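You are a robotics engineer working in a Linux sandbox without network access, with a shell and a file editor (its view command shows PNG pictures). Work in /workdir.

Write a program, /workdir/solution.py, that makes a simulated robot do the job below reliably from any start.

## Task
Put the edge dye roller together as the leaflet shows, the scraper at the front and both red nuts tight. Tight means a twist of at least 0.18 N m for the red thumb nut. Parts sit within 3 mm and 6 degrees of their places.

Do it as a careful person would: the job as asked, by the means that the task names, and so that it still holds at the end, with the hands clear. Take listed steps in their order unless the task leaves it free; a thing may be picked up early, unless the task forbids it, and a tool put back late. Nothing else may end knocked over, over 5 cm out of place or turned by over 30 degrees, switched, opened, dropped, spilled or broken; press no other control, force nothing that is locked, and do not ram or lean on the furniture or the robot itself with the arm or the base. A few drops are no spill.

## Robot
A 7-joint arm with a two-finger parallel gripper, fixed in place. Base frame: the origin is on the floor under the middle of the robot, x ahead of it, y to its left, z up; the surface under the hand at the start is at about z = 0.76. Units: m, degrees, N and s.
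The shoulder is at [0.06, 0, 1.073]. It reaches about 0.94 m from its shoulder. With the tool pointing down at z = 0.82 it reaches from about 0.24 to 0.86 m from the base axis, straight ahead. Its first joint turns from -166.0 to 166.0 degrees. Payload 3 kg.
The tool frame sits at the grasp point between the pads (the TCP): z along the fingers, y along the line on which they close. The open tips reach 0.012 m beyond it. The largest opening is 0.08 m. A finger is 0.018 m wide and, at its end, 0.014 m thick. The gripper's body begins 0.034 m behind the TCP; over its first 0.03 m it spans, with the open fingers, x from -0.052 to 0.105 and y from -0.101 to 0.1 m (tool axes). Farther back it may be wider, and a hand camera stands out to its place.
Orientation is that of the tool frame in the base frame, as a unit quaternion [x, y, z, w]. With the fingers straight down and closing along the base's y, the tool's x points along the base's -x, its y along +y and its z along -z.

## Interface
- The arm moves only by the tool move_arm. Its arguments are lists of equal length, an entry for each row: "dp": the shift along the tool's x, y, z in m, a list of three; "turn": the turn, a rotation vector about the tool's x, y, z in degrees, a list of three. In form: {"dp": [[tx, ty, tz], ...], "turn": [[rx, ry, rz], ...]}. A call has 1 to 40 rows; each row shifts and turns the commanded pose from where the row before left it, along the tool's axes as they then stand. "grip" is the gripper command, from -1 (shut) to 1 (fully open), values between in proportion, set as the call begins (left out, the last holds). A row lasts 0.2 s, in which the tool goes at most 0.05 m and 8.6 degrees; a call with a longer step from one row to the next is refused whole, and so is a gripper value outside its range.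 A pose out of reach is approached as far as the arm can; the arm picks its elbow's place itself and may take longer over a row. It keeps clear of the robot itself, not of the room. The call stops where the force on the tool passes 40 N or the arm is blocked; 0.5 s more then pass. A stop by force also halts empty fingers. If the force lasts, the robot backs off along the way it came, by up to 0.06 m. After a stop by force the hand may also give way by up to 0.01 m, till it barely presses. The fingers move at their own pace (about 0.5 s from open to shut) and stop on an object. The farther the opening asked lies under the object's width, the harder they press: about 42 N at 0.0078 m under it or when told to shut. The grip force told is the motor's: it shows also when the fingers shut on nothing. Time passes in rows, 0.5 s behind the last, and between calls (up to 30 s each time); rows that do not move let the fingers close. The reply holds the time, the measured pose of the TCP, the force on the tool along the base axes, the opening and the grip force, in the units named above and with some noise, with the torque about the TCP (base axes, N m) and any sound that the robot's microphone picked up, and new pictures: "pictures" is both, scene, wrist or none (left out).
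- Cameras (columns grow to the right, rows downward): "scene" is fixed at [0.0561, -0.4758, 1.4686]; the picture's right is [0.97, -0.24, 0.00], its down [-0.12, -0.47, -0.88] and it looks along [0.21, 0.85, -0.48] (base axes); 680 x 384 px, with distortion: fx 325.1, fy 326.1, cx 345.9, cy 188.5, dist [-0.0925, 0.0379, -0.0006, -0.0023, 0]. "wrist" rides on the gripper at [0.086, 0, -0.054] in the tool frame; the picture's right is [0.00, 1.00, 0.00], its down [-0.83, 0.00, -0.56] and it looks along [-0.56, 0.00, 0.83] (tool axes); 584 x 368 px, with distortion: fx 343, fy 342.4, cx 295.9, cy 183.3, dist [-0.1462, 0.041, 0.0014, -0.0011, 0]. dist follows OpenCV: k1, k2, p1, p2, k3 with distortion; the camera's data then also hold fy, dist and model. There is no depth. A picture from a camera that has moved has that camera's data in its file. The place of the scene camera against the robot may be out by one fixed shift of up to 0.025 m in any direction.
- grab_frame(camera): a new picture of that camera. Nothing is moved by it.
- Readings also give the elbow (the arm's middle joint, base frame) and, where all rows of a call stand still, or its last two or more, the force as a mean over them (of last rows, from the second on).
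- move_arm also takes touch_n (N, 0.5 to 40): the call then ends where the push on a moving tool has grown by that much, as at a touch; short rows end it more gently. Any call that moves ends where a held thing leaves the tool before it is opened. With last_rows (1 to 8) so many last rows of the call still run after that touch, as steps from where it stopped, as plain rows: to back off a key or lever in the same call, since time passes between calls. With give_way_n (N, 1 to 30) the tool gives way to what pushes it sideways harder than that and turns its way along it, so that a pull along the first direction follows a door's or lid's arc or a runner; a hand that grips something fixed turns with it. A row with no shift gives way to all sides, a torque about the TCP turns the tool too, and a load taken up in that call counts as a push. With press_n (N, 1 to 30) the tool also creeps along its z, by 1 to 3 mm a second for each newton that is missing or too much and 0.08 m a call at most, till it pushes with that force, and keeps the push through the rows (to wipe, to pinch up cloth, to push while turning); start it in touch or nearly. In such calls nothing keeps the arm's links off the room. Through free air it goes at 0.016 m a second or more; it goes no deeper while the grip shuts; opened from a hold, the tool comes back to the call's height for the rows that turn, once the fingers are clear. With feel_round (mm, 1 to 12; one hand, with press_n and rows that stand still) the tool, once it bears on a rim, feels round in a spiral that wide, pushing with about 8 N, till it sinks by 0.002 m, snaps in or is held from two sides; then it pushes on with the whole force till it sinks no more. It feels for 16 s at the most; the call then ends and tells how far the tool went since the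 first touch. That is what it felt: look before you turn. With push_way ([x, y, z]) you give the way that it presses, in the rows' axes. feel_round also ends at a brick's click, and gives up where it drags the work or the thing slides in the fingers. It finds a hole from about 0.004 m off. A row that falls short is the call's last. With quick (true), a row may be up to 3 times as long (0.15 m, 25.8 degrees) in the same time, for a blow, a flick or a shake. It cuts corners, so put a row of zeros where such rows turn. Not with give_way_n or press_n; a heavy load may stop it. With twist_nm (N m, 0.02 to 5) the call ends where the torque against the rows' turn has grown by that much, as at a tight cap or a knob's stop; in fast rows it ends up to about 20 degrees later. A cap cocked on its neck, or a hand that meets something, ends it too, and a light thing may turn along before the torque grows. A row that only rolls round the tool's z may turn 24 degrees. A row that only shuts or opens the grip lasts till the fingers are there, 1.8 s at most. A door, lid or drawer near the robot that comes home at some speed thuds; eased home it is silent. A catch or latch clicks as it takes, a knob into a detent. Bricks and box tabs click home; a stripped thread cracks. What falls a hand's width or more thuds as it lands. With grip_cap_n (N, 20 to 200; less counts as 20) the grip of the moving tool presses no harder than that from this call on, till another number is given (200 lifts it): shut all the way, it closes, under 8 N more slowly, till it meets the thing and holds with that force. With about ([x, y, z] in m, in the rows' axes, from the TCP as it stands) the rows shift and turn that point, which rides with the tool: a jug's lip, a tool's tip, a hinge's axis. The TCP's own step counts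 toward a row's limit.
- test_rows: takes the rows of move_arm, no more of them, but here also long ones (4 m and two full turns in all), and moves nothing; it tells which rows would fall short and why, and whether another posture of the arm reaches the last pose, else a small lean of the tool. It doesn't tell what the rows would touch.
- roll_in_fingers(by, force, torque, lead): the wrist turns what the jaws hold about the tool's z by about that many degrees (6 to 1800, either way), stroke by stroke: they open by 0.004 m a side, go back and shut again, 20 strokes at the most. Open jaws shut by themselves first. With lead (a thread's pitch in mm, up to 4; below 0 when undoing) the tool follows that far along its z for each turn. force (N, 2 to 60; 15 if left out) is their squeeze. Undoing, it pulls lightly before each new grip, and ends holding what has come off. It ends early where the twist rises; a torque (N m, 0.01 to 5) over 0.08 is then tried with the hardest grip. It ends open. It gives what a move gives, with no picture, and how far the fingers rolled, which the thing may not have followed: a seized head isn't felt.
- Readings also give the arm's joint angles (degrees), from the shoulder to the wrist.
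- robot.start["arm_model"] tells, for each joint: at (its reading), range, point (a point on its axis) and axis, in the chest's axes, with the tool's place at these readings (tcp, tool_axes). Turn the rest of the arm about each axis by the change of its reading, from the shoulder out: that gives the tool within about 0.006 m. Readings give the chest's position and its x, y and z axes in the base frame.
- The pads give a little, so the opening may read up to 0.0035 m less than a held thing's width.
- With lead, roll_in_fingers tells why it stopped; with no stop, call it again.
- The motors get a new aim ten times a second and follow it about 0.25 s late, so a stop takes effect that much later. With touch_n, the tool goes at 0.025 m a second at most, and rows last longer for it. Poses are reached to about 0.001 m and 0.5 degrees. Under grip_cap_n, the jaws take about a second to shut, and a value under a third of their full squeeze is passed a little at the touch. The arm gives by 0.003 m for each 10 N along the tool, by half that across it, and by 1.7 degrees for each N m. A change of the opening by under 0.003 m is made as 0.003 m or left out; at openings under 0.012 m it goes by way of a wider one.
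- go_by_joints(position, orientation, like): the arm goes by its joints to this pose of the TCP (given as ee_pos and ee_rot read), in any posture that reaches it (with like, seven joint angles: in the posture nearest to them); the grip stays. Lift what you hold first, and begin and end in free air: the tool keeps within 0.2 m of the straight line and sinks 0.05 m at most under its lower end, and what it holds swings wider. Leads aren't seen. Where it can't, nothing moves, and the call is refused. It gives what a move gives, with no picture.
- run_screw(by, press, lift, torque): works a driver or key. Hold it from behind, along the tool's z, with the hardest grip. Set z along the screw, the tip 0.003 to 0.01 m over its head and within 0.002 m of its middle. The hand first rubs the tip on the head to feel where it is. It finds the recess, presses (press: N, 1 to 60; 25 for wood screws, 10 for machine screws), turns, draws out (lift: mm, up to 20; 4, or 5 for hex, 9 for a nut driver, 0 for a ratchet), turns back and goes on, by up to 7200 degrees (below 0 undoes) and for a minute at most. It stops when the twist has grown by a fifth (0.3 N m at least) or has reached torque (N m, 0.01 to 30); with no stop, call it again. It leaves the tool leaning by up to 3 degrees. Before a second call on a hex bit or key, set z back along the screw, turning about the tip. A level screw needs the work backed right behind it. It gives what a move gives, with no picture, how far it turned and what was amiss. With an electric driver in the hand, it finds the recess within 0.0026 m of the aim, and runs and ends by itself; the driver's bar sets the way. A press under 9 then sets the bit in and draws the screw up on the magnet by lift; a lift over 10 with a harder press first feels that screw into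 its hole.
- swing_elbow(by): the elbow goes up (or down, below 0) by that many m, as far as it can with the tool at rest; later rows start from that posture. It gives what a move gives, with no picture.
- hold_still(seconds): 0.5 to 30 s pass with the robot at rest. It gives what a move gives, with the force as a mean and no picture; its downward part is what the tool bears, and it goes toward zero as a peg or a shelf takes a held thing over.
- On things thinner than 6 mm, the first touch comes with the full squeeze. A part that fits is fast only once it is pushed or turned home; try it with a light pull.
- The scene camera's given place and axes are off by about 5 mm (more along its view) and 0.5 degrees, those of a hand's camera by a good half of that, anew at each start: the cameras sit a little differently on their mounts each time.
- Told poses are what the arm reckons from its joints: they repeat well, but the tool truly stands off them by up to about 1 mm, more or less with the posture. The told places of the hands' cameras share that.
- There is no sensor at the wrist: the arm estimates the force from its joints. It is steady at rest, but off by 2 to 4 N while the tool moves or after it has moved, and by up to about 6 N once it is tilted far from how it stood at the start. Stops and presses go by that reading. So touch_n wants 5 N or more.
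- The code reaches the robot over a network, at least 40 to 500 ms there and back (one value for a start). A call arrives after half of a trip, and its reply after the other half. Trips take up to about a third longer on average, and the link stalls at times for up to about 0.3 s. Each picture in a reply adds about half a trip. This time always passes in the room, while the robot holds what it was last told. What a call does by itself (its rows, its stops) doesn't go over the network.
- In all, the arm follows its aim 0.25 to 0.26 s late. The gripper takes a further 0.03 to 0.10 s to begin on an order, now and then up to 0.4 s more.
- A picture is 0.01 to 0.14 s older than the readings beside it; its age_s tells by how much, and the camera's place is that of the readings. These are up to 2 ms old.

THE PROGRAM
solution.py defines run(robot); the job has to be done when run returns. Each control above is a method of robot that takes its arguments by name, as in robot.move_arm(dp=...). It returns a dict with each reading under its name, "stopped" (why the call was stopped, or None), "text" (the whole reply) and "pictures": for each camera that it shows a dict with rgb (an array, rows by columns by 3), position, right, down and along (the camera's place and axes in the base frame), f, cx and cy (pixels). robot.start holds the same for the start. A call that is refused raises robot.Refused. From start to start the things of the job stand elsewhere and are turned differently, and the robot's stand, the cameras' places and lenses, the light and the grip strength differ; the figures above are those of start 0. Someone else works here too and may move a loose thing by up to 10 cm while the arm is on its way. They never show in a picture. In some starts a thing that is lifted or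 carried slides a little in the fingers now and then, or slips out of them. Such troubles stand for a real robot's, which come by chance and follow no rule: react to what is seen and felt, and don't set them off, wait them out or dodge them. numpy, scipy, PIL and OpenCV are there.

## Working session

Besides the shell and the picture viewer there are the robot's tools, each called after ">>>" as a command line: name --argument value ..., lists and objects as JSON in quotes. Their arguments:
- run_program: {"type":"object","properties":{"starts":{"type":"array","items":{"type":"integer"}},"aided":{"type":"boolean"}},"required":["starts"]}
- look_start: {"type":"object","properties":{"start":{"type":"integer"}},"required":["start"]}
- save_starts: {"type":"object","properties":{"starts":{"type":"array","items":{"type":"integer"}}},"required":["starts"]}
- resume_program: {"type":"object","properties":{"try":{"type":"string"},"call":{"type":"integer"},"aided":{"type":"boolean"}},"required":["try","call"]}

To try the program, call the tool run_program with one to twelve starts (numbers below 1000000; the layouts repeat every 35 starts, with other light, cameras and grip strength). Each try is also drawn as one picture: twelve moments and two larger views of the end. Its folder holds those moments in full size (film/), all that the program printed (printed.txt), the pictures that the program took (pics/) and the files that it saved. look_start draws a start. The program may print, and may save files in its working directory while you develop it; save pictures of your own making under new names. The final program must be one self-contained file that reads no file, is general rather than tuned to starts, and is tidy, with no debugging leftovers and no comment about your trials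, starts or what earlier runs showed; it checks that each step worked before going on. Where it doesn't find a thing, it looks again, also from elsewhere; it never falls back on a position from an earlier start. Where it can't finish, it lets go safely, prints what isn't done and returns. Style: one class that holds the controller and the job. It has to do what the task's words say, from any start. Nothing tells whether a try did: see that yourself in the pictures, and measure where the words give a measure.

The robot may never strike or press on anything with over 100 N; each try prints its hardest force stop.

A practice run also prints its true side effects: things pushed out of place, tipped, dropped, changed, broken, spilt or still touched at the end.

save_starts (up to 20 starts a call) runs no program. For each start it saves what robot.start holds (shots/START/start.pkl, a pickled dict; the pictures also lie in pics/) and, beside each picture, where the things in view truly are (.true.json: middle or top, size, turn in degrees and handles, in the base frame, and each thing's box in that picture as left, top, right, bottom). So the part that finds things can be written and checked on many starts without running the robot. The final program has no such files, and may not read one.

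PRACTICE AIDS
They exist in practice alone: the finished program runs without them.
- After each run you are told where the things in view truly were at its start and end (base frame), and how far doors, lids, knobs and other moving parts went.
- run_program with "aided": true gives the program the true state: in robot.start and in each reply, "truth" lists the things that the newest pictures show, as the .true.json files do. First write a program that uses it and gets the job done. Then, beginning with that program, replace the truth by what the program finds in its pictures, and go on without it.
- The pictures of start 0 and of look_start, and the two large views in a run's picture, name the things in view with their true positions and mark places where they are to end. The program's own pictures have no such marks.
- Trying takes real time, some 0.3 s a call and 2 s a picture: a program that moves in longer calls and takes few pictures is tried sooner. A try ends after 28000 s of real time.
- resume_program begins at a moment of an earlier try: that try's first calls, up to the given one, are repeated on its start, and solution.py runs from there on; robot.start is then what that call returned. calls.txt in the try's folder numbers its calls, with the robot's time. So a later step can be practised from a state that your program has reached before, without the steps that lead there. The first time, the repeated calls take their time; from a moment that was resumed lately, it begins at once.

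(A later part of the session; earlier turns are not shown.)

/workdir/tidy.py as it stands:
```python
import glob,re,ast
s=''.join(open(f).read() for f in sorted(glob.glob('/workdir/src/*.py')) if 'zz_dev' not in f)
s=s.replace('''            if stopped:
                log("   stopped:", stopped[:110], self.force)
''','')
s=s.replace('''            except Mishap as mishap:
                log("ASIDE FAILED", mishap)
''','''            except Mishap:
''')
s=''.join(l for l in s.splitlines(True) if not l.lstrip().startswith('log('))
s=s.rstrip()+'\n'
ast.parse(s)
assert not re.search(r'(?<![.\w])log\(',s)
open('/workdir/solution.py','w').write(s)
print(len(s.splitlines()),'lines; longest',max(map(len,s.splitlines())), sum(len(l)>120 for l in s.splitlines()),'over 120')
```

>>> run_program --starts '[128,131,135,141,143,144,145,147,151,152,157,162]'

```text
start 128: the program ran to its end; ended at 1244 s after 564 calls; force stops 0; side effects: none; picture: runs/046_start128/film.png
truly, at the start (base frame, m): dye tank middle [0.508, 0.409, 0.784], turned -134.0 degrees; orange scraper middle [0.394, 0.45, 0.788], turned -45.0 degrees; bearing block middle [0.467, 0.564, 0.791], turned -157.0 degrees; bearing block middle [0.625, 0.221, 0.791], turned -159.0 degrees; brass roller middle [0.701, 0.15, 0.794], turned -45.0 degrees; fence plate middle [0.776, 0.243, 0.777], turned -89.0 degrees; red thumb nut middle [0.772, 0.079, 0.781], turned -45.0 degrees; red thumb nut middle [0.838, 0.118, 0.781], turned -125.0 degrees; dye roller board middle [0.62, 0.309, 0.778], turned -45.0 degrees; dye roller base middle [0.641, 0.33, 0.81], turned -45.0 degrees
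truly, at the end (base frame, m): dye tank middle [0.642, 0.33, 0.804], turned -45.0 degrees; orange scraper middle [0.625, 0.312, 0.812], turned -45.0 degrees; bearing block middle [0.613, 0.36, 0.811], turned 135.0 degrees; bearing block middle [0.672, 0.301, 0.811], turned 135.0 degrees; brass roller middle [0.643, 0.33, 0.825], turned -44.0 degrees; fence plate middle [0.643, 0.33, 0.841], turned -45.0 degrees; red thumb nut middle [0.627, 0.374, 0.849], turned -65.0 degrees; red thumb nut middle [0.686, 0.315, 0.849], turned -168.0 degrees; dye roller base middle [0.642, 0.33, 0.81], turned -45.0 degrees; dye roller board middle [0.622, 0.309, 0.778], turned -45.0 degrees; cobbler's hammer middle [0.953, 0.372, 0.774], turned -84.0 degrees
[c122 p39] MISHAP the bearing block slipped out of the fingers
[c154 p51] MISHAP the bearing block slipped out of the fingers
The dye roller is assembled.

start 131: the program ran to its end; ended at 1246 s after 594 calls; force stops 0; side effects: none; picture: runs/046_start131/film.png
truly, at the start (base frame, m): dye tank middle [0.471, 0.468, 0.784], turned -142.0 degrees; orange scraper middle [0.394, 0.521, 0.788], turned -45.0 degrees; bearing block middle [0.535, 0.538, 0.791], turned 137.0 degrees; bearing block middle [0.407, 0.573, 0.791], turned -96.0 degrees; brass roller middle [0.701, 0.221, 0.794], turned -45.0 degrees; fence plate middle [0.558, 0.316, 0.777], turned -46.0 degrees; red thumb nut middle [0.772, 0.15, 0.781], turned -45.0 degrees; red thumb nut middle [0.843, 0.197, 0.781], turned -104.0 degrees
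truly, at the end (base frame, m): dye tank middle [0.642, 0.401, 0.804], turned -45.0 degrees; orange scraper middle [0.624, 0.384, 0.812], turned -45.0 degrees; bearing block middle [0.613, 0.43, 0.811], turned 135.0 degrees; bearing block middle [0.672, 0.371, 0.811], turned -45.0 degrees; brass roller middle [0.643, 0.401, 0.825], turned -45.0 degrees; fence plate middle [0.642, 0.4, 0.841], turned -45.0 degrees; red thumb nut middle [0.627, 0.445, 0.849], turned -61.0 degrees; red thumb nut middle [0.686, 0.385, 0.849], turned -156.0 degrees; dye roller base middle [0.642, 0.401, 0.81], turned -45.0 degrees; dye roller board middle [0.621, 0.38, 0.778], turned -45.0 degrees; cobbler's hammer middle [0.953, 0.443, 0.774], turned -84.0 degrees
[c52 p20] MISHAP the scraper is not where it was
[c73 p29] MISHAP the scraper is not where it was
[c208 p74] PARK fence plate 37.16 29 [  17.9     1.05   19.95  124.19 -124.19    6.51] [169.68   2.08   0.71   0.     0.   -15.51]
The dye roller is assembled.

start 135: the program ran to its end; ended at 1263 s after 506 calls; force stops 0; side effects: none; picture: runs/046_start135/film.png
truly, at the start (base frame, m): dye tank middle [0.596, 0.557, 0.784], turned -25.0 degrees; orange scraper middle [0.464, 0.521, 0.788], turned -45.0 degrees; bearing block middle [0.546, 0.386, 0.791], turned 85.0 degrees; bearing block middle [0.515, 0.459, 0.791], turned -111.0 degrees; brass roller middle [0.772, 0.221, 0.794], turned -45.0 degrees; fence plate middle [0.837, 0.307, 0.777], turned -57.0 degrees; red thumb nut middle [0.843, 0.15, 0.781], turned -45.0 degrees; red thumb nut middle [0.917, 0.217, 0.781], turned -45.0 degrees; dye roller board middle [0.691, 0.38, 0.778], turned -45.0 degrees; dye roller base middle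 [0.712, 0.401, 0.81], turned -45.0 degrees
truly, at the end (base frame, m): dye tank middle [0.711, 0.402, 0.804], turned -45.0 degrees; orange scraper middle [0.695, 0.384, 0.812], turned -45.0 degrees; bearing block middle [0.681, 0.432, 0.811], turned 135.0 degrees; bearing block middle [0.741, 0.372, 0.811], turned -45.0 degrees; brass roller middle [0.711, 0.403, 0.825], turned -45.0 degrees; fence plate middle [0.712, 0.402, 0.841], turned -45.0 degrees; red thumb nut middle [0.695, 0.445, 0.849], turned -45.0 degrees; red thumb nut middle [0.755, 0.386, 0.849], turned -87.0 degrees; dye roller base middle [0.711, 0.402, 0.81], turned -45.0 degrees; dye roller board middle [0.69, 0.38, 0.778], turned -45.0 degrees; cobbler's hammer middle [1.024, 0.443, 0.774], turned -84.0 degrees
The dye roller is assembled.

start 141: the program ran to its end; ended at 1192 s after 526 calls; force stops 0; side effects: none; picture: runs/046_start141/film.png
truly, at the start (base frame, m): dye tank middle [0.622, 0.326, 0.784], turned 40.0 degrees; orange scraper middle [0.429, 0.556, 0.788], turned -45.0 degrees; bearing block middle [0.531, 0.466, 0.791], turned -34.0 degrees; bearing block middle [0.503, 0.588, 0.791], turned -45.0 degrees; brass roller middle [0.737, 0.256, 0.794], turned -45.0 degrees; fence plate middle [0.811, 0.33, 0.777], turned -45.0 degrees; red thumb nut middle [0.808, 0.185, 0.781], turned -45.0 degrees; red thumb nut middle [0.882, 0.252, 0.781], turned -45.0 degrees
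truly, at the end (base frame, m): dye tank middle [0.679, 0.436, 0.804], turned -46.0 degrees; orange scraper middle [0.661, 0.42, 0.812], turned -46.0 degrees; bearing block middle [0.65, 0.466, 0.811], turned -46.0 degrees; bearing block middle [0.708, 0.406, 0.811], turned -46.0 degrees; brass roller middle [0.68, 0.436, 0.825], turned -46.0 degrees; fence plate middle [0.68, 0.436, 0.841], turned -46.0 degrees; red thumb nut middle [0.664, 0.48, 0.849], turned -58.0 degrees; red thumb nut middle [0.723, 0.419, 0.849], turned -82.0 degrees; dye roller base middle [0.679, 0.436, 0.81], turned -46.0 degrees; dye roller board middle [0.657, 0.415, 0.778], turned -45.0 degrees; cobbler's hammer middle [0.988, 0.478, 0.774], turned -84.0 degrees
The dye roller is assembled.

start 143: the program ran to its end; ended at 1523 s after 685 calls; force stops 0; side effects: none; picture: runs/046_start143/film.png
truly, at the start (base frame, m): dye tank middle [0.528, 0.211, 0.784], turned -169.0 degrees; orange scraper middle [0.359, 0.415, 0.788], turned -45.0 degrees; bearing block middle [0.49, 0.422, 0.791], turned -93.0 degrees; bearing block middle [0.369, 0.543, 0.767], turned 129.0 degrees; brass roller middle [0.666, 0.115, 0.794], turned -45.0 degrees; fence plate middle [0.74, 0.189, 0.777], turned -45.0 degrees; red thumb nut middle [0.737, 0.044, 0.781], turned -45.0 degrees; red thumb nut middle [0.811, 0.111, 0.781], turned -45.0 degrees; dye roller board middle [0.585, 0.274, 0.778], turned -45.0 degrees; dye roller base middle [0.606, 0.295, 0.81], turned -45.0 degrees
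truly, at the end (base frame, m): dye tank middle [0.607, 0.294, 0.804], turned -46.0 degrees; orange scraper middle [0.59, 0.276, 0.812], turned -46.0 degrees; bearing block middle [0.577, 0.324, 0.811], turned -45.0 degrees; bearing block middle [0.636, 0.264, 0.811], turned 134.0 degrees; brass roller middle [0.606, 0.293, 0.825], turned -45.0 degrees; fence plate middle [0.607, 0.294, 0.841], turned -46.0 degrees; red thumb nut middle [0.651, 0.278, 0.849], turned -75.0 degrees; red thumb nut middle [0.592, 0.338, 0.849], turned -66.0 degrees; dye roller base middle [0.607, 0.294, 0.81], turned -45.0 degrees; dye roller board middle [0.586, 0.273, 0.778], turned -45.0 degrees; cobbler's hammer middle [0.918, 0.337, 0.774], turned -84.0 degrees
[c113 p38] PARK bearing block 60.3 51 [-13.92   1.46  21.9  -66.34  73.68 -73.68] [-240.45 -101.29   18.72 -110.49   29.46  110.49]
[c124 p39] MISHAP the bearing block slipped out of the fingers
[c148 p50] PARK bearing block 58.86 51 [-13.92   1.46  21.9   72.01  64.84  64.84] [-240.91 -101.66   18.73 -110.49   29.46  110.49]
[c229 p78] MISHAP the bearing block does not go into its place
[c231 p78] ASIDE FAILED the bearing block slipped out of the fingers
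The dye roller is assembled.

start 144: the program ran to its end; ended at 1053 s after 521 calls; force stops 0; side effects: none; picture: runs/046_start144/film.png
truly, at the start (base frame, m): dye tank middle [0.556, 0.395, 0.784], turned 114.0 degrees; orange scraper middle [0.429, 0.557, 0.788], turned -45.0 degrees; bearing block middle [0.421, 0.489, 0.789], turned 104.0 degrees; bearing block middle [0.445, 0.628, 0.791], turned -146.0 degrees; brass roller middle [0.737, 0.256, 0.794], turned -45.0 degrees; fence plate middle [0.811, 0.331, 0.777], turned -45.0 degrees; red thumb nut middle [0.807, 0.186, 0.781], turned -45.0 degrees; red thumb nut middle [0.851, 0.206, 0.781], turned -67.0 degrees
truly, at the end (base frame, m): dye tank middle [0.678, 0.437, 0.804], turned -45.0 degrees; orange scraper middle [0.661, 0.419, 0.812], turned -45.0 degrees; bearing block middle [0.708, 0.407, 0.811], turned -45.0 degrees; bearing block middle [0.649, 0.466, 0.811], turned 135.0 degrees; brass roller middle [0.679, 0.436, 0.825], turned -45.0 degrees; fence plate middle [0.679, 0.437, 0.841], turned -45.0 degrees; red thumb nut middle [0.662, 0.481, 0.849], turned -53.0 degrees; red thumb nut middle [0.721, 0.421, 0.849], turned -150.0 degrees; dye roller base middle [0.678, 0.437, 0.81], turned -45.0 degrees; dye roller board middle [0.656, 0.415, 0.778], turned -45.0 degrees; cobbler's hammer middle [0.988, 0.478, 0.774], turned -84.0 degrees
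The dye roller is assembled.

start 145: the program ran to its end; ended at 1359 s after 769 calls; force stops 0; side effects: none; picture: runs/046_start145/film.png
truly, at the start (base frame, m): dye tank middle [0.857, 0.03, 0.784], turned -90.0 degrees; orange scraper middle [0.747, 0.14, 0.788], turned -90.0 degrees; bearing block middle [0.705, -0.028, 0.791], turned -177.0 degrees; bearing block middle [0.804, 0.097, 0.791], turned -66.0 degrees; brass roller middle [0.752, -0.29, 0.794], turned -90.0 degrees; fence plate middle [0.867, -0.303, 0.777], turned -170.0 degrees; red thumb nut middle [0.752, -0.39, 0.781], turned -90.0 degrees; red thumb nut middle [0.852, -0.395, 0.781], turned -90.0 degrees; dye roller board middle [0.807, -0.12, 0.778], turned -90.0 degrees; dye roller base middle [0.837, -0.12, 0.81], turned -90.0 degrees
truly, at the end (base frame, m): dye tank middle [0.838, -0.122, 0.804], turned -91.0 degrees; orange scraper middle [0.813, -0.122, 0.812], turned -91.0 degrees; bearing block middle [0.837, -0.163, 0.811], turned 89.0 degrees; bearing block middle [0.839, -0.08, 0.811], turned -91.0 degrees; brass roller middle [0.838, -0.122, 0.825], turned -91.0 degrees; fence plate middle [0.837, -0.121, 0.841], turned -91.0 degrees; red thumb nut middle [0.858, -0.08, 0.849], turned -101.0 degrees; red thumb nut middle [0.857, -0.164, 0.849], turned -110.0 degrees; dye roller base middle [0.837, -0.121, 0.81], turned -91.0 degrees; dye roller board middle [0.807, -0.122, 0.778], turned -90.0 degrees; cobbler's hammer middle [1.087, -0.311, 0.774], turned -129.0 degrees
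[c167 p56] PARK fence plate 50.61 29 [  17.9   -21.     22.12 -110.4  -110.4   -29.58] [-178.89    6.37    0.54    0.      0.    -60.8 ]
The dye roller is assembled.

start 147: the program ran to its end; ended at 1097 s after 519 calls; force stops 0; side effects: none; picture: runs/046_start147/film.png
truly, at the start (base frame, m): dye tank middle [0.594, 0.522, 0.784], turned 122.0 degrees; orange scraper middle [0.464, 0.521, 0.788], turned -45.0 degrees; bearing block middle [0.592, 0.308, 0.788], turned -27.0 degrees; bearing block middle [0.498, 0.411, 0.789], turned -32.0 degrees; brass roller middle [0.772, 0.221, 0.794], turned -45.0 degrees; fence plate middle [0.868, 0.278, 0.777], turned -145.0 degrees; red thumb nut middle [0.843, 0.15, 0.781], turned -45.0 degrees; red thumb nut middle [0.917, 0.217, 0.781], turned -45.0 degrees
truly, at the end (base frame, m): dye tank middle [0.713, 0.403, 0.804], turned -45.0 degrees; orange scraper middle [0.696, 0.386, 0.812], turned -45.0 degrees; bearing block middle [0.684, 0.432, 0.811], turned -45.0 degrees; bearing block middle [0.743, 0.374, 0.811], turned -45.0 degrees; brass roller middle [0.714, 0.403, 0.825], turned -45.0 degrees; fence plate middle [0.714, 0.403, 0.841], turned -45.0 degrees; red thumb nut middle [0.698, 0.447, 0.849], turned -61.0 degrees; red thumb nut middle [0.757, 0.387, 0.849], turned -17.0 degrees; dye roller base middle [0.714, 0.403, 0.81], turned -45.0 degrees; dye roller board middle [0.692, 0.381, 0.778], turned -45.0 degrees; cobbler's hammer middle [1.024, 0.443, 0.774], turned -84.0 degrees
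The dye roller is assembled.

start 151: the program ran to its end; ended at 1162 s after 559 calls; force stops 0; side effects: none; picture: runs/046_start151/film.png
truly, at the start (base frame, m): dye tank middle [0.549, 0.592, 0.784], turned -45.0 degrees; orange scraper middle [0.394, 0.592, 0.788], turned -45.0 degrees; bearing block middle [0.445, 0.514, 0.791], turned 169.0 degrees; bearing block middle [0.462, 0.634, 0.791], turned -4.0 degrees; brass roller middle [0.686, 0.286, 0.791], turned -112.0 degrees; fence plate middle [0.786, 0.374, 0.777], turned -124.0 degrees; red thumb nut middle [0.772, 0.221, 0.781], turned -45.0 degrees; red thumb nut middle [0.841, 0.274, 0.781], turned -159.0 degrees
truly, at the end (base frame, m): dye tank middle [0.642, 0.471, 0.804], turned -45.0 degrees; orange scraper middle [0.625, 0.453, 0.812], turned -45.0 degrees; bearing block middle [0.612, 0.5, 0.811], turned 135.0 degrees; bearing block middle [0.672, 0.441, 0.811], turned -45.0 degrees; brass roller middle [0.642, 0.47, 0.825], turned 135.0 degrees; fence plate middle [0.642, 0.47, 0.841], turned -45.0 degrees; red thumb nut middle [0.627, 0.515, 0.849], turned -70.0 degrees; red thumb nut middle [0.686, 0.455, 0.849], turned 144.0 degrees; dye roller base middle [0.642, 0.471, 0.81], turned -45.0 degrees; dye roller board middle [0.621, 0.45, 0.778], turned -45.0 degrees; cobbler's hammer middle [0.953, 0.513, 0.774], turned -84.0 degrees
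[c153 p51] MISHAP the roller is not where it was
The dye roller is assembled.

start 152: the program ran to its end; ended at 1058 s after 501 calls; force stops 0; side effects: none; picture: runs/046_start152/film.png
truly, at the start (base frame, m): dye tank middle [0.534, 0.455, 0.784], turned 40.0 degrees; orange scraper middle [0.464, 0.451, 0.788], turned -45.0 degrees; bearing block middle [0.498, 0.355, 0.791], turned -94.0 degrees; bearing block middle [0.529, 0.572, 0.791], turned -97.0 degrees; brass roller middle [0.772, 0.15, 0.794], turned -45.0 degrees; fence plate middle [0.618, 0.252, 0.777], turned -65.0 degrees; red thumb nut middle [0.843, 0.08, 0.781], turned -45.0 degrees; red thumb nut middle [0.895, 0.116, 0.781], turned -13.0 degrees
truly, at the end (base frame, m): dye tank middle [0.713, 0.33, 0.804], turned -45.0 degrees; orange scraper middle [0.696, 0.313, 0.812], turned -45.0 degrees; bearing block middle [0.684, 0.36, 0.811], turned -45.0 degrees; bearing block middle [0.743, 0.3, 0.811], turned -45.0 degrees; brass roller middle [0.714, 0.329, 0.825], turned -45.0 degrees; fence plate middle [0.714, 0.33, 0.841], turned -45.0 degrees; red thumb nut middle [0.698, 0.374, 0.849], turned -45.0 degrees; red thumb nut middle [0.757, 0.314, 0.849], turned -44.0 degrees; dye roller base middle [0.713, 0.33, 0.81], turned -45.0 degrees; dye roller board middle [0.692, 0.309, 0.778], turned -45.0 degrees; cobbler's hammer middle [1.024, 0.372, 0.774], turned -84.0 degrees
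The dye roller is assembled.

start 157: the program ran to its end; ended at 1126 s after 552 calls; force stops 0; side effects: none; picture: runs/046_start157/film.png
truly, at the start (base frame, m): dye tank middle [0.471, 0.622, 0.784], turned -144.0 degrees; orange scraper middle [0.323, 0.592, 0.788], turned -45.0 degrees; bearing block middle [0.367, 0.663, 0.791], turned 9.0 degrees; bearing block middle [0.452, 0.417, 0.791], turned -59.0 degrees; brass roller middle [0.631, 0.292, 0.794], turned -45.0 degrees; fence plate middle [0.505, 0.339, 0.776], turned -43.0 degrees; red thumb nut middle [0.682, 0.216, 0.781], turned -147.0 degrees; red thumb nut middle [0.77, 0.281, 0.781], turned 73.0 degrees; dye roller board middle [0.549, 0.451, 0.778], turned -45.0 degrees; dye roller base middle [0.57, 0.472, 0.81], turned -45.0 degrees
truly, at the end (base frame, m): dye tank middle [0.571, 0.471, 0.804], turned -45.0 degrees; orange scraper middle [0.554, 0.453, 0.812], turned -45.0 degrees; bearing block middle [0.541, 0.501, 0.811], turned -45.0 degrees; bearing block middle [0.601, 0.441, 0.811], turned -45.0 degrees; brass roller middle [0.571, 0.471, 0.825], turned -45.0 degrees; fence plate middle [0.571, 0.47, 0.841], turned -45.0 degrees; red thumb nut middle [0.555, 0.515, 0.849], turned -167.0 degrees; red thumb nut middle [0.614, 0.455, 0.849], turned -85.0 degrees; dye roller base middle [0.571, 0.471, 0.81], turned -45.0 degrees; dye roller board middle [0.55, 0.45, 0.778], turned -45.0 degrees; cobbler's hammer middle [0.882, 0.514, 0.774], turned -84.0 degrees
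[c356 p89] MISHAP the thumb nut slipped out of the fingers
The dye roller is assembled.

start 162: the program ran to its end; ended at 1139 s after 527 calls; force stops 0; side effects: none; picture: runs/046_start162/film.png
truly, at the start (base frame, m): dye tank middle [0.558, 0.474, 0.784], turned -139.0 degrees; orange scraper middle [0.394, 0.451, 0.788], turned -45.0 degrees; bearing block middle [0.49, 0.312, 0.791], turned 61.0 degrees; bearing block middle [0.425, 0.481, 0.791], turned -127.0 degrees; brass roller middle [0.677, 0.149, 0.791], turned 162.0 degrees; fence plate middle [0.776, 0.224, 0.777], turned -45.0 degrees; red thumb nut middle [0.772, 0.08, 0.781], turned -45.0 degrees; red thumb nut middle [0.846, 0.147, 0.781], turned -45.0 degrees
truly, at the end (base frame, m): dye tank middle [0.642, 0.333, 0.804], turned -45.0 degrees; orange scraper middle [0.625, 0.316, 0.812], turned -45.0 degrees; bearing block middle [0.613, 0.363, 0.811], turned 135.0 degrees; bearing block middle [0.672, 0.303, 0.811], turned 135.0 degrees; brass roller middle [0.643, 0.333, 0.825], turned 135.0 degrees; fence plate middle [0.643, 0.333, 0.841], turned -45.0 degrees; red thumb nut middle [0.686, 0.317, 0.849], turned -78.0 degrees; red thumb nut middle [0.627, 0.376, 0.849], turned -55.0 degrees; dye roller base middle [0.642, 0.332, 0.81], turned -45.0 degrees; dye roller board middle [0.62, 0.311, 0.778], turned -45.0 degrees; cobbler's hammer middle [0.953, 0.372, 0.774], turned -84.0 degrees
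The dye roller is assembled.
```

```bash
cd /workdir; echo 131; awk -F'[c ]' '{n=$2+0; if (n>=44 && n<=100) print}' runs/046_start131/log.txt | grep -v 'base \|sits\|  off' | cut -c1-250 | head -20; echo 143; awk -F'[c ]' '{n=$2+0; if (n>=165 && n<=262) print}' runs/046_start143/log.txt | grep -v '  base \|sits' | cut -c1-170 | head -70; for d in runs/046_*; do echo $d $(grep leaflet $d/log.txt | head -1 | cut -d' ' -f4) $(awk '/stroke/ && NF>6 && $4<45 {printf "%s:%s ", $4,$NF}' $d/log.txt); done
```

```text
131
[c49 p19] inspect scraper 0.52 [ 2.77  1.49  2.57 -2.66 -3.91 -0.91]
[c49 p19] planned scraper
[c49 p19] plan scraper 13.77 66 [  0.     0.63  35.97 124.19 124.19  -6.51] [  0.  -24.4  24.3   0.    0.    0. ]
[c52 p20] refit scraper 0.21 0.17 [ 0.33  2.49 -0.06  0.32  0.16  3.14] 111.0
[c52 p20] MISHAP the scraper is not where it was
[c60 p23] inspect scraper 0.51 [-0.13 -0.28 -0.14 -0.39  0.1  -0.11]
[c70 p28] inspect scraper 0.52 [-0.52  0.03  2.83  0.15 -0.32  0.1 ]
[c70 p28] planned scraper
[c70 p28] plan scraper 13.03 66 [   0.      1.57   33.92  124.19 -124.19    6.51] [  0.  -24.4  24.3   0.    0.    0. ]
[c73 p29] refit scraper 0.27 0.28 [ 0.31 -1.85  0.42 -0.56  1.26 -1.97] 111.0
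[c73 p29] MISHAP the scraper is not where it was
[c81 p32] inspect scraper 0.54 [ 0.64  0.15 -2.57 -0.23  0.18 -0.05]
[c91 p37] inspect scraper 0.51 [-0.55 -0.33  1.79  0.11 -0.11 -0.05]
[c91 p37] planned scraper
[c91 p37] plan scraper 20.39 21 [  0.   0.  34. 180.   0.   0.] [  0.  -24.4  24.3   0.    0.    0. ]
[c94 p38] refit scraper 0.5 0.55 [ 1.21 -0.75  0.01  0.55 -0.46 -0.11] 122.5
[c99 p38] gripped 2.4 29.6 [-1.1 -1.6  2.2] [-0.68 -0.28  0.36 -0.19  0.09  0.01]
143
[c166 p54] sight bearing block 0.72 [-0.01 -0.02 -0.02  0.03  0.02 -0.01]
[c166 p54]   off [-0.02 -0.08  9.91  0.03 -0.14  0.39]
[c167 p54]    stopped: stopped in row 6: the force on the tool changed by as much as was asked; the commanded pose now lies on the ro [-0.1 -0.7  1.1]
[c167 p54]   lowered [-0.4   0.06 -0.2   0.05 -0.13 -0.08] [-0.1 -0.7  1.1]
[c173 p56] inspect bearing block 0.7 [-1.11 -0.3   0.64 -0.8   0.73 -0.14]
[c173 p56] planned bearing block
[c173 p56] plan bearing block 27.87 78 [ -7.05   0.    25.71   0.   144.     0.  ] [ 42.   0.  20.   0.   0. 180.]
[c176 p57] refit bearing block 0.7 0.72 [-0.86  0.87 -0.15 -0.76 -0.7   0.09] 149.0
[c180 p57] gripped 59.5 39.4 [3.6 3.2 1.1] [-0.08  0.24  0.14  0.08  0.11  0.27]
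[c183 p58] sight bearing block 0.68 [-1.01 -0.25  0.12 -0.18 10.07  0.19]
[c183 p58]   off [-1.51 -1.18 85.97 -7.45 -7.4  -0.52]
[c186 p59] sight bearing block 0.7 [-0.17 -0.    0.19  0.05 -0.03 -0.05]
[c186 p59]   off [-0.67  0.14 77.31  0.22  0.14  0.11]
[c188 p60] sight bearing block 0.7 [-0.09  0.    0.07 -0.03  0.   -0.  ]
[c188 p60]   off [ 0.56  0.05 70.95  0.18  0.16  0.11]
[c190 p61] sight bearing block 0.7 [ 0.06  0.01 -0.1  -0.04  0.01  0.04]
[c190 p61]   off [-0.3  -0.23 65.54 -0.37  0.26  0.1 ]
[c192 p62] sight bearing block 0.67 [ 0.01 -0.01 -0.01  0.   -0.01  0.  ]
[c192 p62]   off [-0.25  0.55 50.13  0.13 -0.43 -0.11]
[c193 p62]    stopped: stopped in row 3: the force on the tool changed by as much as was asked; the commanded pose now lies on the ro [-2.8 -0.2  2.6]
[c193 p62]   lowered [-0.44  0.59 49.28  0.17 -0.73 -0.05] [-2.8 -0.2  2.6]
[c194 p62]    stopped: stopped in row 2: it sank and bears again, or is held from two sides; the commanded pose is now the measured o [-2.6  0.9  3.2]
[c195 p63] sight bearing block 0.62 [ 0.45 -0.   -0.49  0.09 -0.07 -0.12]
[c195 p63]   off [-0.55  1.74 43.65  1.52 -2.27 -0.48]
[c195 p63]   lowered [-1.54  1.06 43.73  1.52 -2.27 -0.48] [-2.4  0.5  3. ]
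[c196 p63]    stopped: stopped in row 2: it sank and bears again, or is held from two sides; the commanded pose is now the measured o [-1.6  0.5  3. ]
[c197 p64] sight bearing block 0.66 [ 0.32  0.01 -0.32  0.01  0.05 -0.03]
[c197 p64]   off [-0.54  1.22 42.49  1.89 -2.83 -0.06]
[c197 p64]   lowered [-1.69  0.45 42.58  1.89 -2.83 -0.06] [-1.6  0.6  2.9]
[c199 p65] sight bearing block 0.73 [ 0.21  0.   -0.29  0.03 -0.01 -0.03]
[c199 p65]   off [-0.03  1.52 82.    2.16 -2.54 -0.12]
[c201 p66] sight bearing block 0.73 [-0.    0.01 -0.01  0.01  0.01 -0.01]
[c201 p66]   off [-0.02 -0.51 77.95  0.25 -0.17 -0.23]
[c203 p67] sight bearing block 0.73 [-0.01  0.   -0.   -0.   -0.    0.  ]
[c203 p67]   off [-0.   -0.21 70.76 -0.23 -0.08  0.24]
[c205 p68] sight bearing block 0.73 [ 0.01  0.   -0.02 -0.    0.    0.01]
[c205 p68]   off [-0.34 -0.26 64.7  -0.18  0.42 -0.26]
[c207 p69] sight bearing block 0.72 [-0.01  0.01  0.   -0.   -0.03  0.  ]
[c207 p69]   off [ 0.06  0.64 48.48  0.34 -0.19  0.36]
[c208 p69]    stopped: stopped in row 4: the force on the tool changed by as much as was asked; the commanded pose now lies on the ro [-1.8  0.9  3.5]
[c208 p69]   lowered [-0.26  0.86 46.27  0.14 -0.27  0.33] [-1.8  0.9  3.5]
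[c210 p70] sight bearing block 0.63 [ 0.07  0.03 -0.09 -0.06  0.03  0.05]
[c210 p70]   off [-0.93  2.33 43.03  0.12 -1.08 -3.98]
[c210 p70]   lowered [-1.92  1.77 43.15  0.12 -1.08 -3.98] [-12.2  -3.4  12.9]
[c211 p70]    stopped: stopped in row 2: it sank and bears again, or is held from two sides; the commanded pose is now the measured o [-1.9  0.8  3.8]
[c212 p71] sight bearing block 0.64 [ 0.04 -0.01 -0.04  0.02  0.05 -0.02]
[c212 p71]   off [-1.98  2.91 42.96  0.54 -1.71 -7.78]
[c212 p71]   lowered [-3.83  1.79 43.08  0.54 -1.71 -7.78] [-1.7  0.6  3.1]
[c214 p72] sight bearing block 0.73 [-0.13 -0.04  0.07  0.06 -0.05 -0.08]
[c214 p72]   off [-1.63  3.32 82.07  0.79 -1.61 -7.88]
[c217 p73] sight bearing block 0.73 [ 0.01  0.01 -0.02  0.    0.   -0.01]
[c217 p73]   off [ 0.06 -0.89 76.97 -0.02 -0.28 -0.01]
[c219 p74] sight bearing block 0.73 [ 0.1   0.   -0.13  0.   -0.01 -0.  ]
[c219 p74]   off [ 0.27  0.81 71.25  0.04  0.2   0.03]
[c221 p75] sight bearing block 0.73 [-0.03  0.04  0.01 -0.05  0.02  0.05]
[c221 p75]   off [ 0.03 -0.15 65.2  -0.01  0.25 -0.01]
[c223 p76] sight bearing block 0.7 [ 0.   -0.01 -0.   -0.   -0.04  0.01]
[c223 p76]   off [-0.36  0.37 47.87  0.09 -0.19  0.23]
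[c224 p76]    stopped: stopped in row 4: the force on the tool changed by as much as was asked; the commanded pose now lies on the ro [-1.8  2.5  0.6]
[c224 p76]   lowered [-0.5   0.77 44.28  0.07 -0.74  0.39] [-1.8  2.5  0.6]
[c226 p77] sight bearing block 0.65 [ 0.09 -0.01 -0.08  0.01  0.02 -0.01]
[c226 p77]   off [-0.66  1.75 43.    0.68 -1.37 -3.89]
[c226 p77]   lowered [-1.76  0.99 43.07  0.68 -1.37 -3.89] [-6.  -2.6 10.9]
[c228 p78] sight bearing block 0.57 [ 0.03  0.   -0.04  0.01  0.06 -0.01]
[c228 p78]   off [ -1.92   3.96  42.62   0.42  -2.74 -10.05]
[c228 p78]   lowered [ -4.52   2.72  42.84   0.42  -2.74 -10.05] [-2.7 -7.8  8.5]
[c229 p78] MISHAP the bearing block does not go into its place
[c231 p78]    stopped: stopped in row 20: the held thing left the tool; the commanded pose is now the measured one [ 1.1 -1.2  0.2]
[c231 p78] ASIDE FAILED the bearing block slipped out of the fingers
[c239 p81] inspect bearing block 0.04 [ 0.85  0.26  0.97 -1.07 -4.29 -6.69]
runs/046_start128 0.99 9.0:0.06 1.75:0.07 12.48:0.08
runs/046_start131 1.0 1.49:-0.51 35.16:-0.26 12.71:-0.45 1.26:-0.2
runs/046_start135 1.0 1.27:-0.15 0.36:0.07 2.3:-0.03
runs/046_start141 0.98 6.54:0.07 1.04:-0.06 10.58:0.09
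runs/046_start143 0.88 9.24:-0.07 14.06:0.08 12.62:-0.05
runs/046_start144 1.0 27.87:-0.25 2.18:-0.15 41.08:-0.19 1.72:-0.36 6.08:0.0
runs/046_start145 1.0 3.13:-0.33 0.69:0.11 3.54:-0.48
runs/046_start147 0.75 2.77:-0.02 1.85:-0.38 7.72:-0.15
runs/046_start151 0.96 0.34:0.19 33.38:-0.07 12.61:0.34 1.26:0.31
runs/046_start152 1.0 18.97:0.05 14.37:-0.12 1.27:-0.02
runs/046_start157 0.89 1.95:-0.38 28.82:-0.47 5.05:-0.62 5.16:-0.37
runs/046_start162 0.99 0.81:0.15 18.89:0.0 33.48:0.08 1.04:-0.01
```

```bash
cd /workdir && python tidy.py && wc -l solution.py && grep -n "log(\|open(\|imwrite\|truth\|pickle\|debug\|TODO" solution.py | head -20; python -c "import solution; print('ok')"; python -m pyflakes solution.py 2>/dev/null | head
```

```text
1741 lines; longest 120 0 over 120
1741 solution.py
497:    hue_steps = np.log((profile[:, 4:] + 1) / (profile[:, :-4] + 1)).std(2)
580:    return np.log(np.stack([red / green, blue / green, (red + green + blue) / 765], -1))
783:    light = np.log(view.rgb[..., 0] + 4)
ok
```

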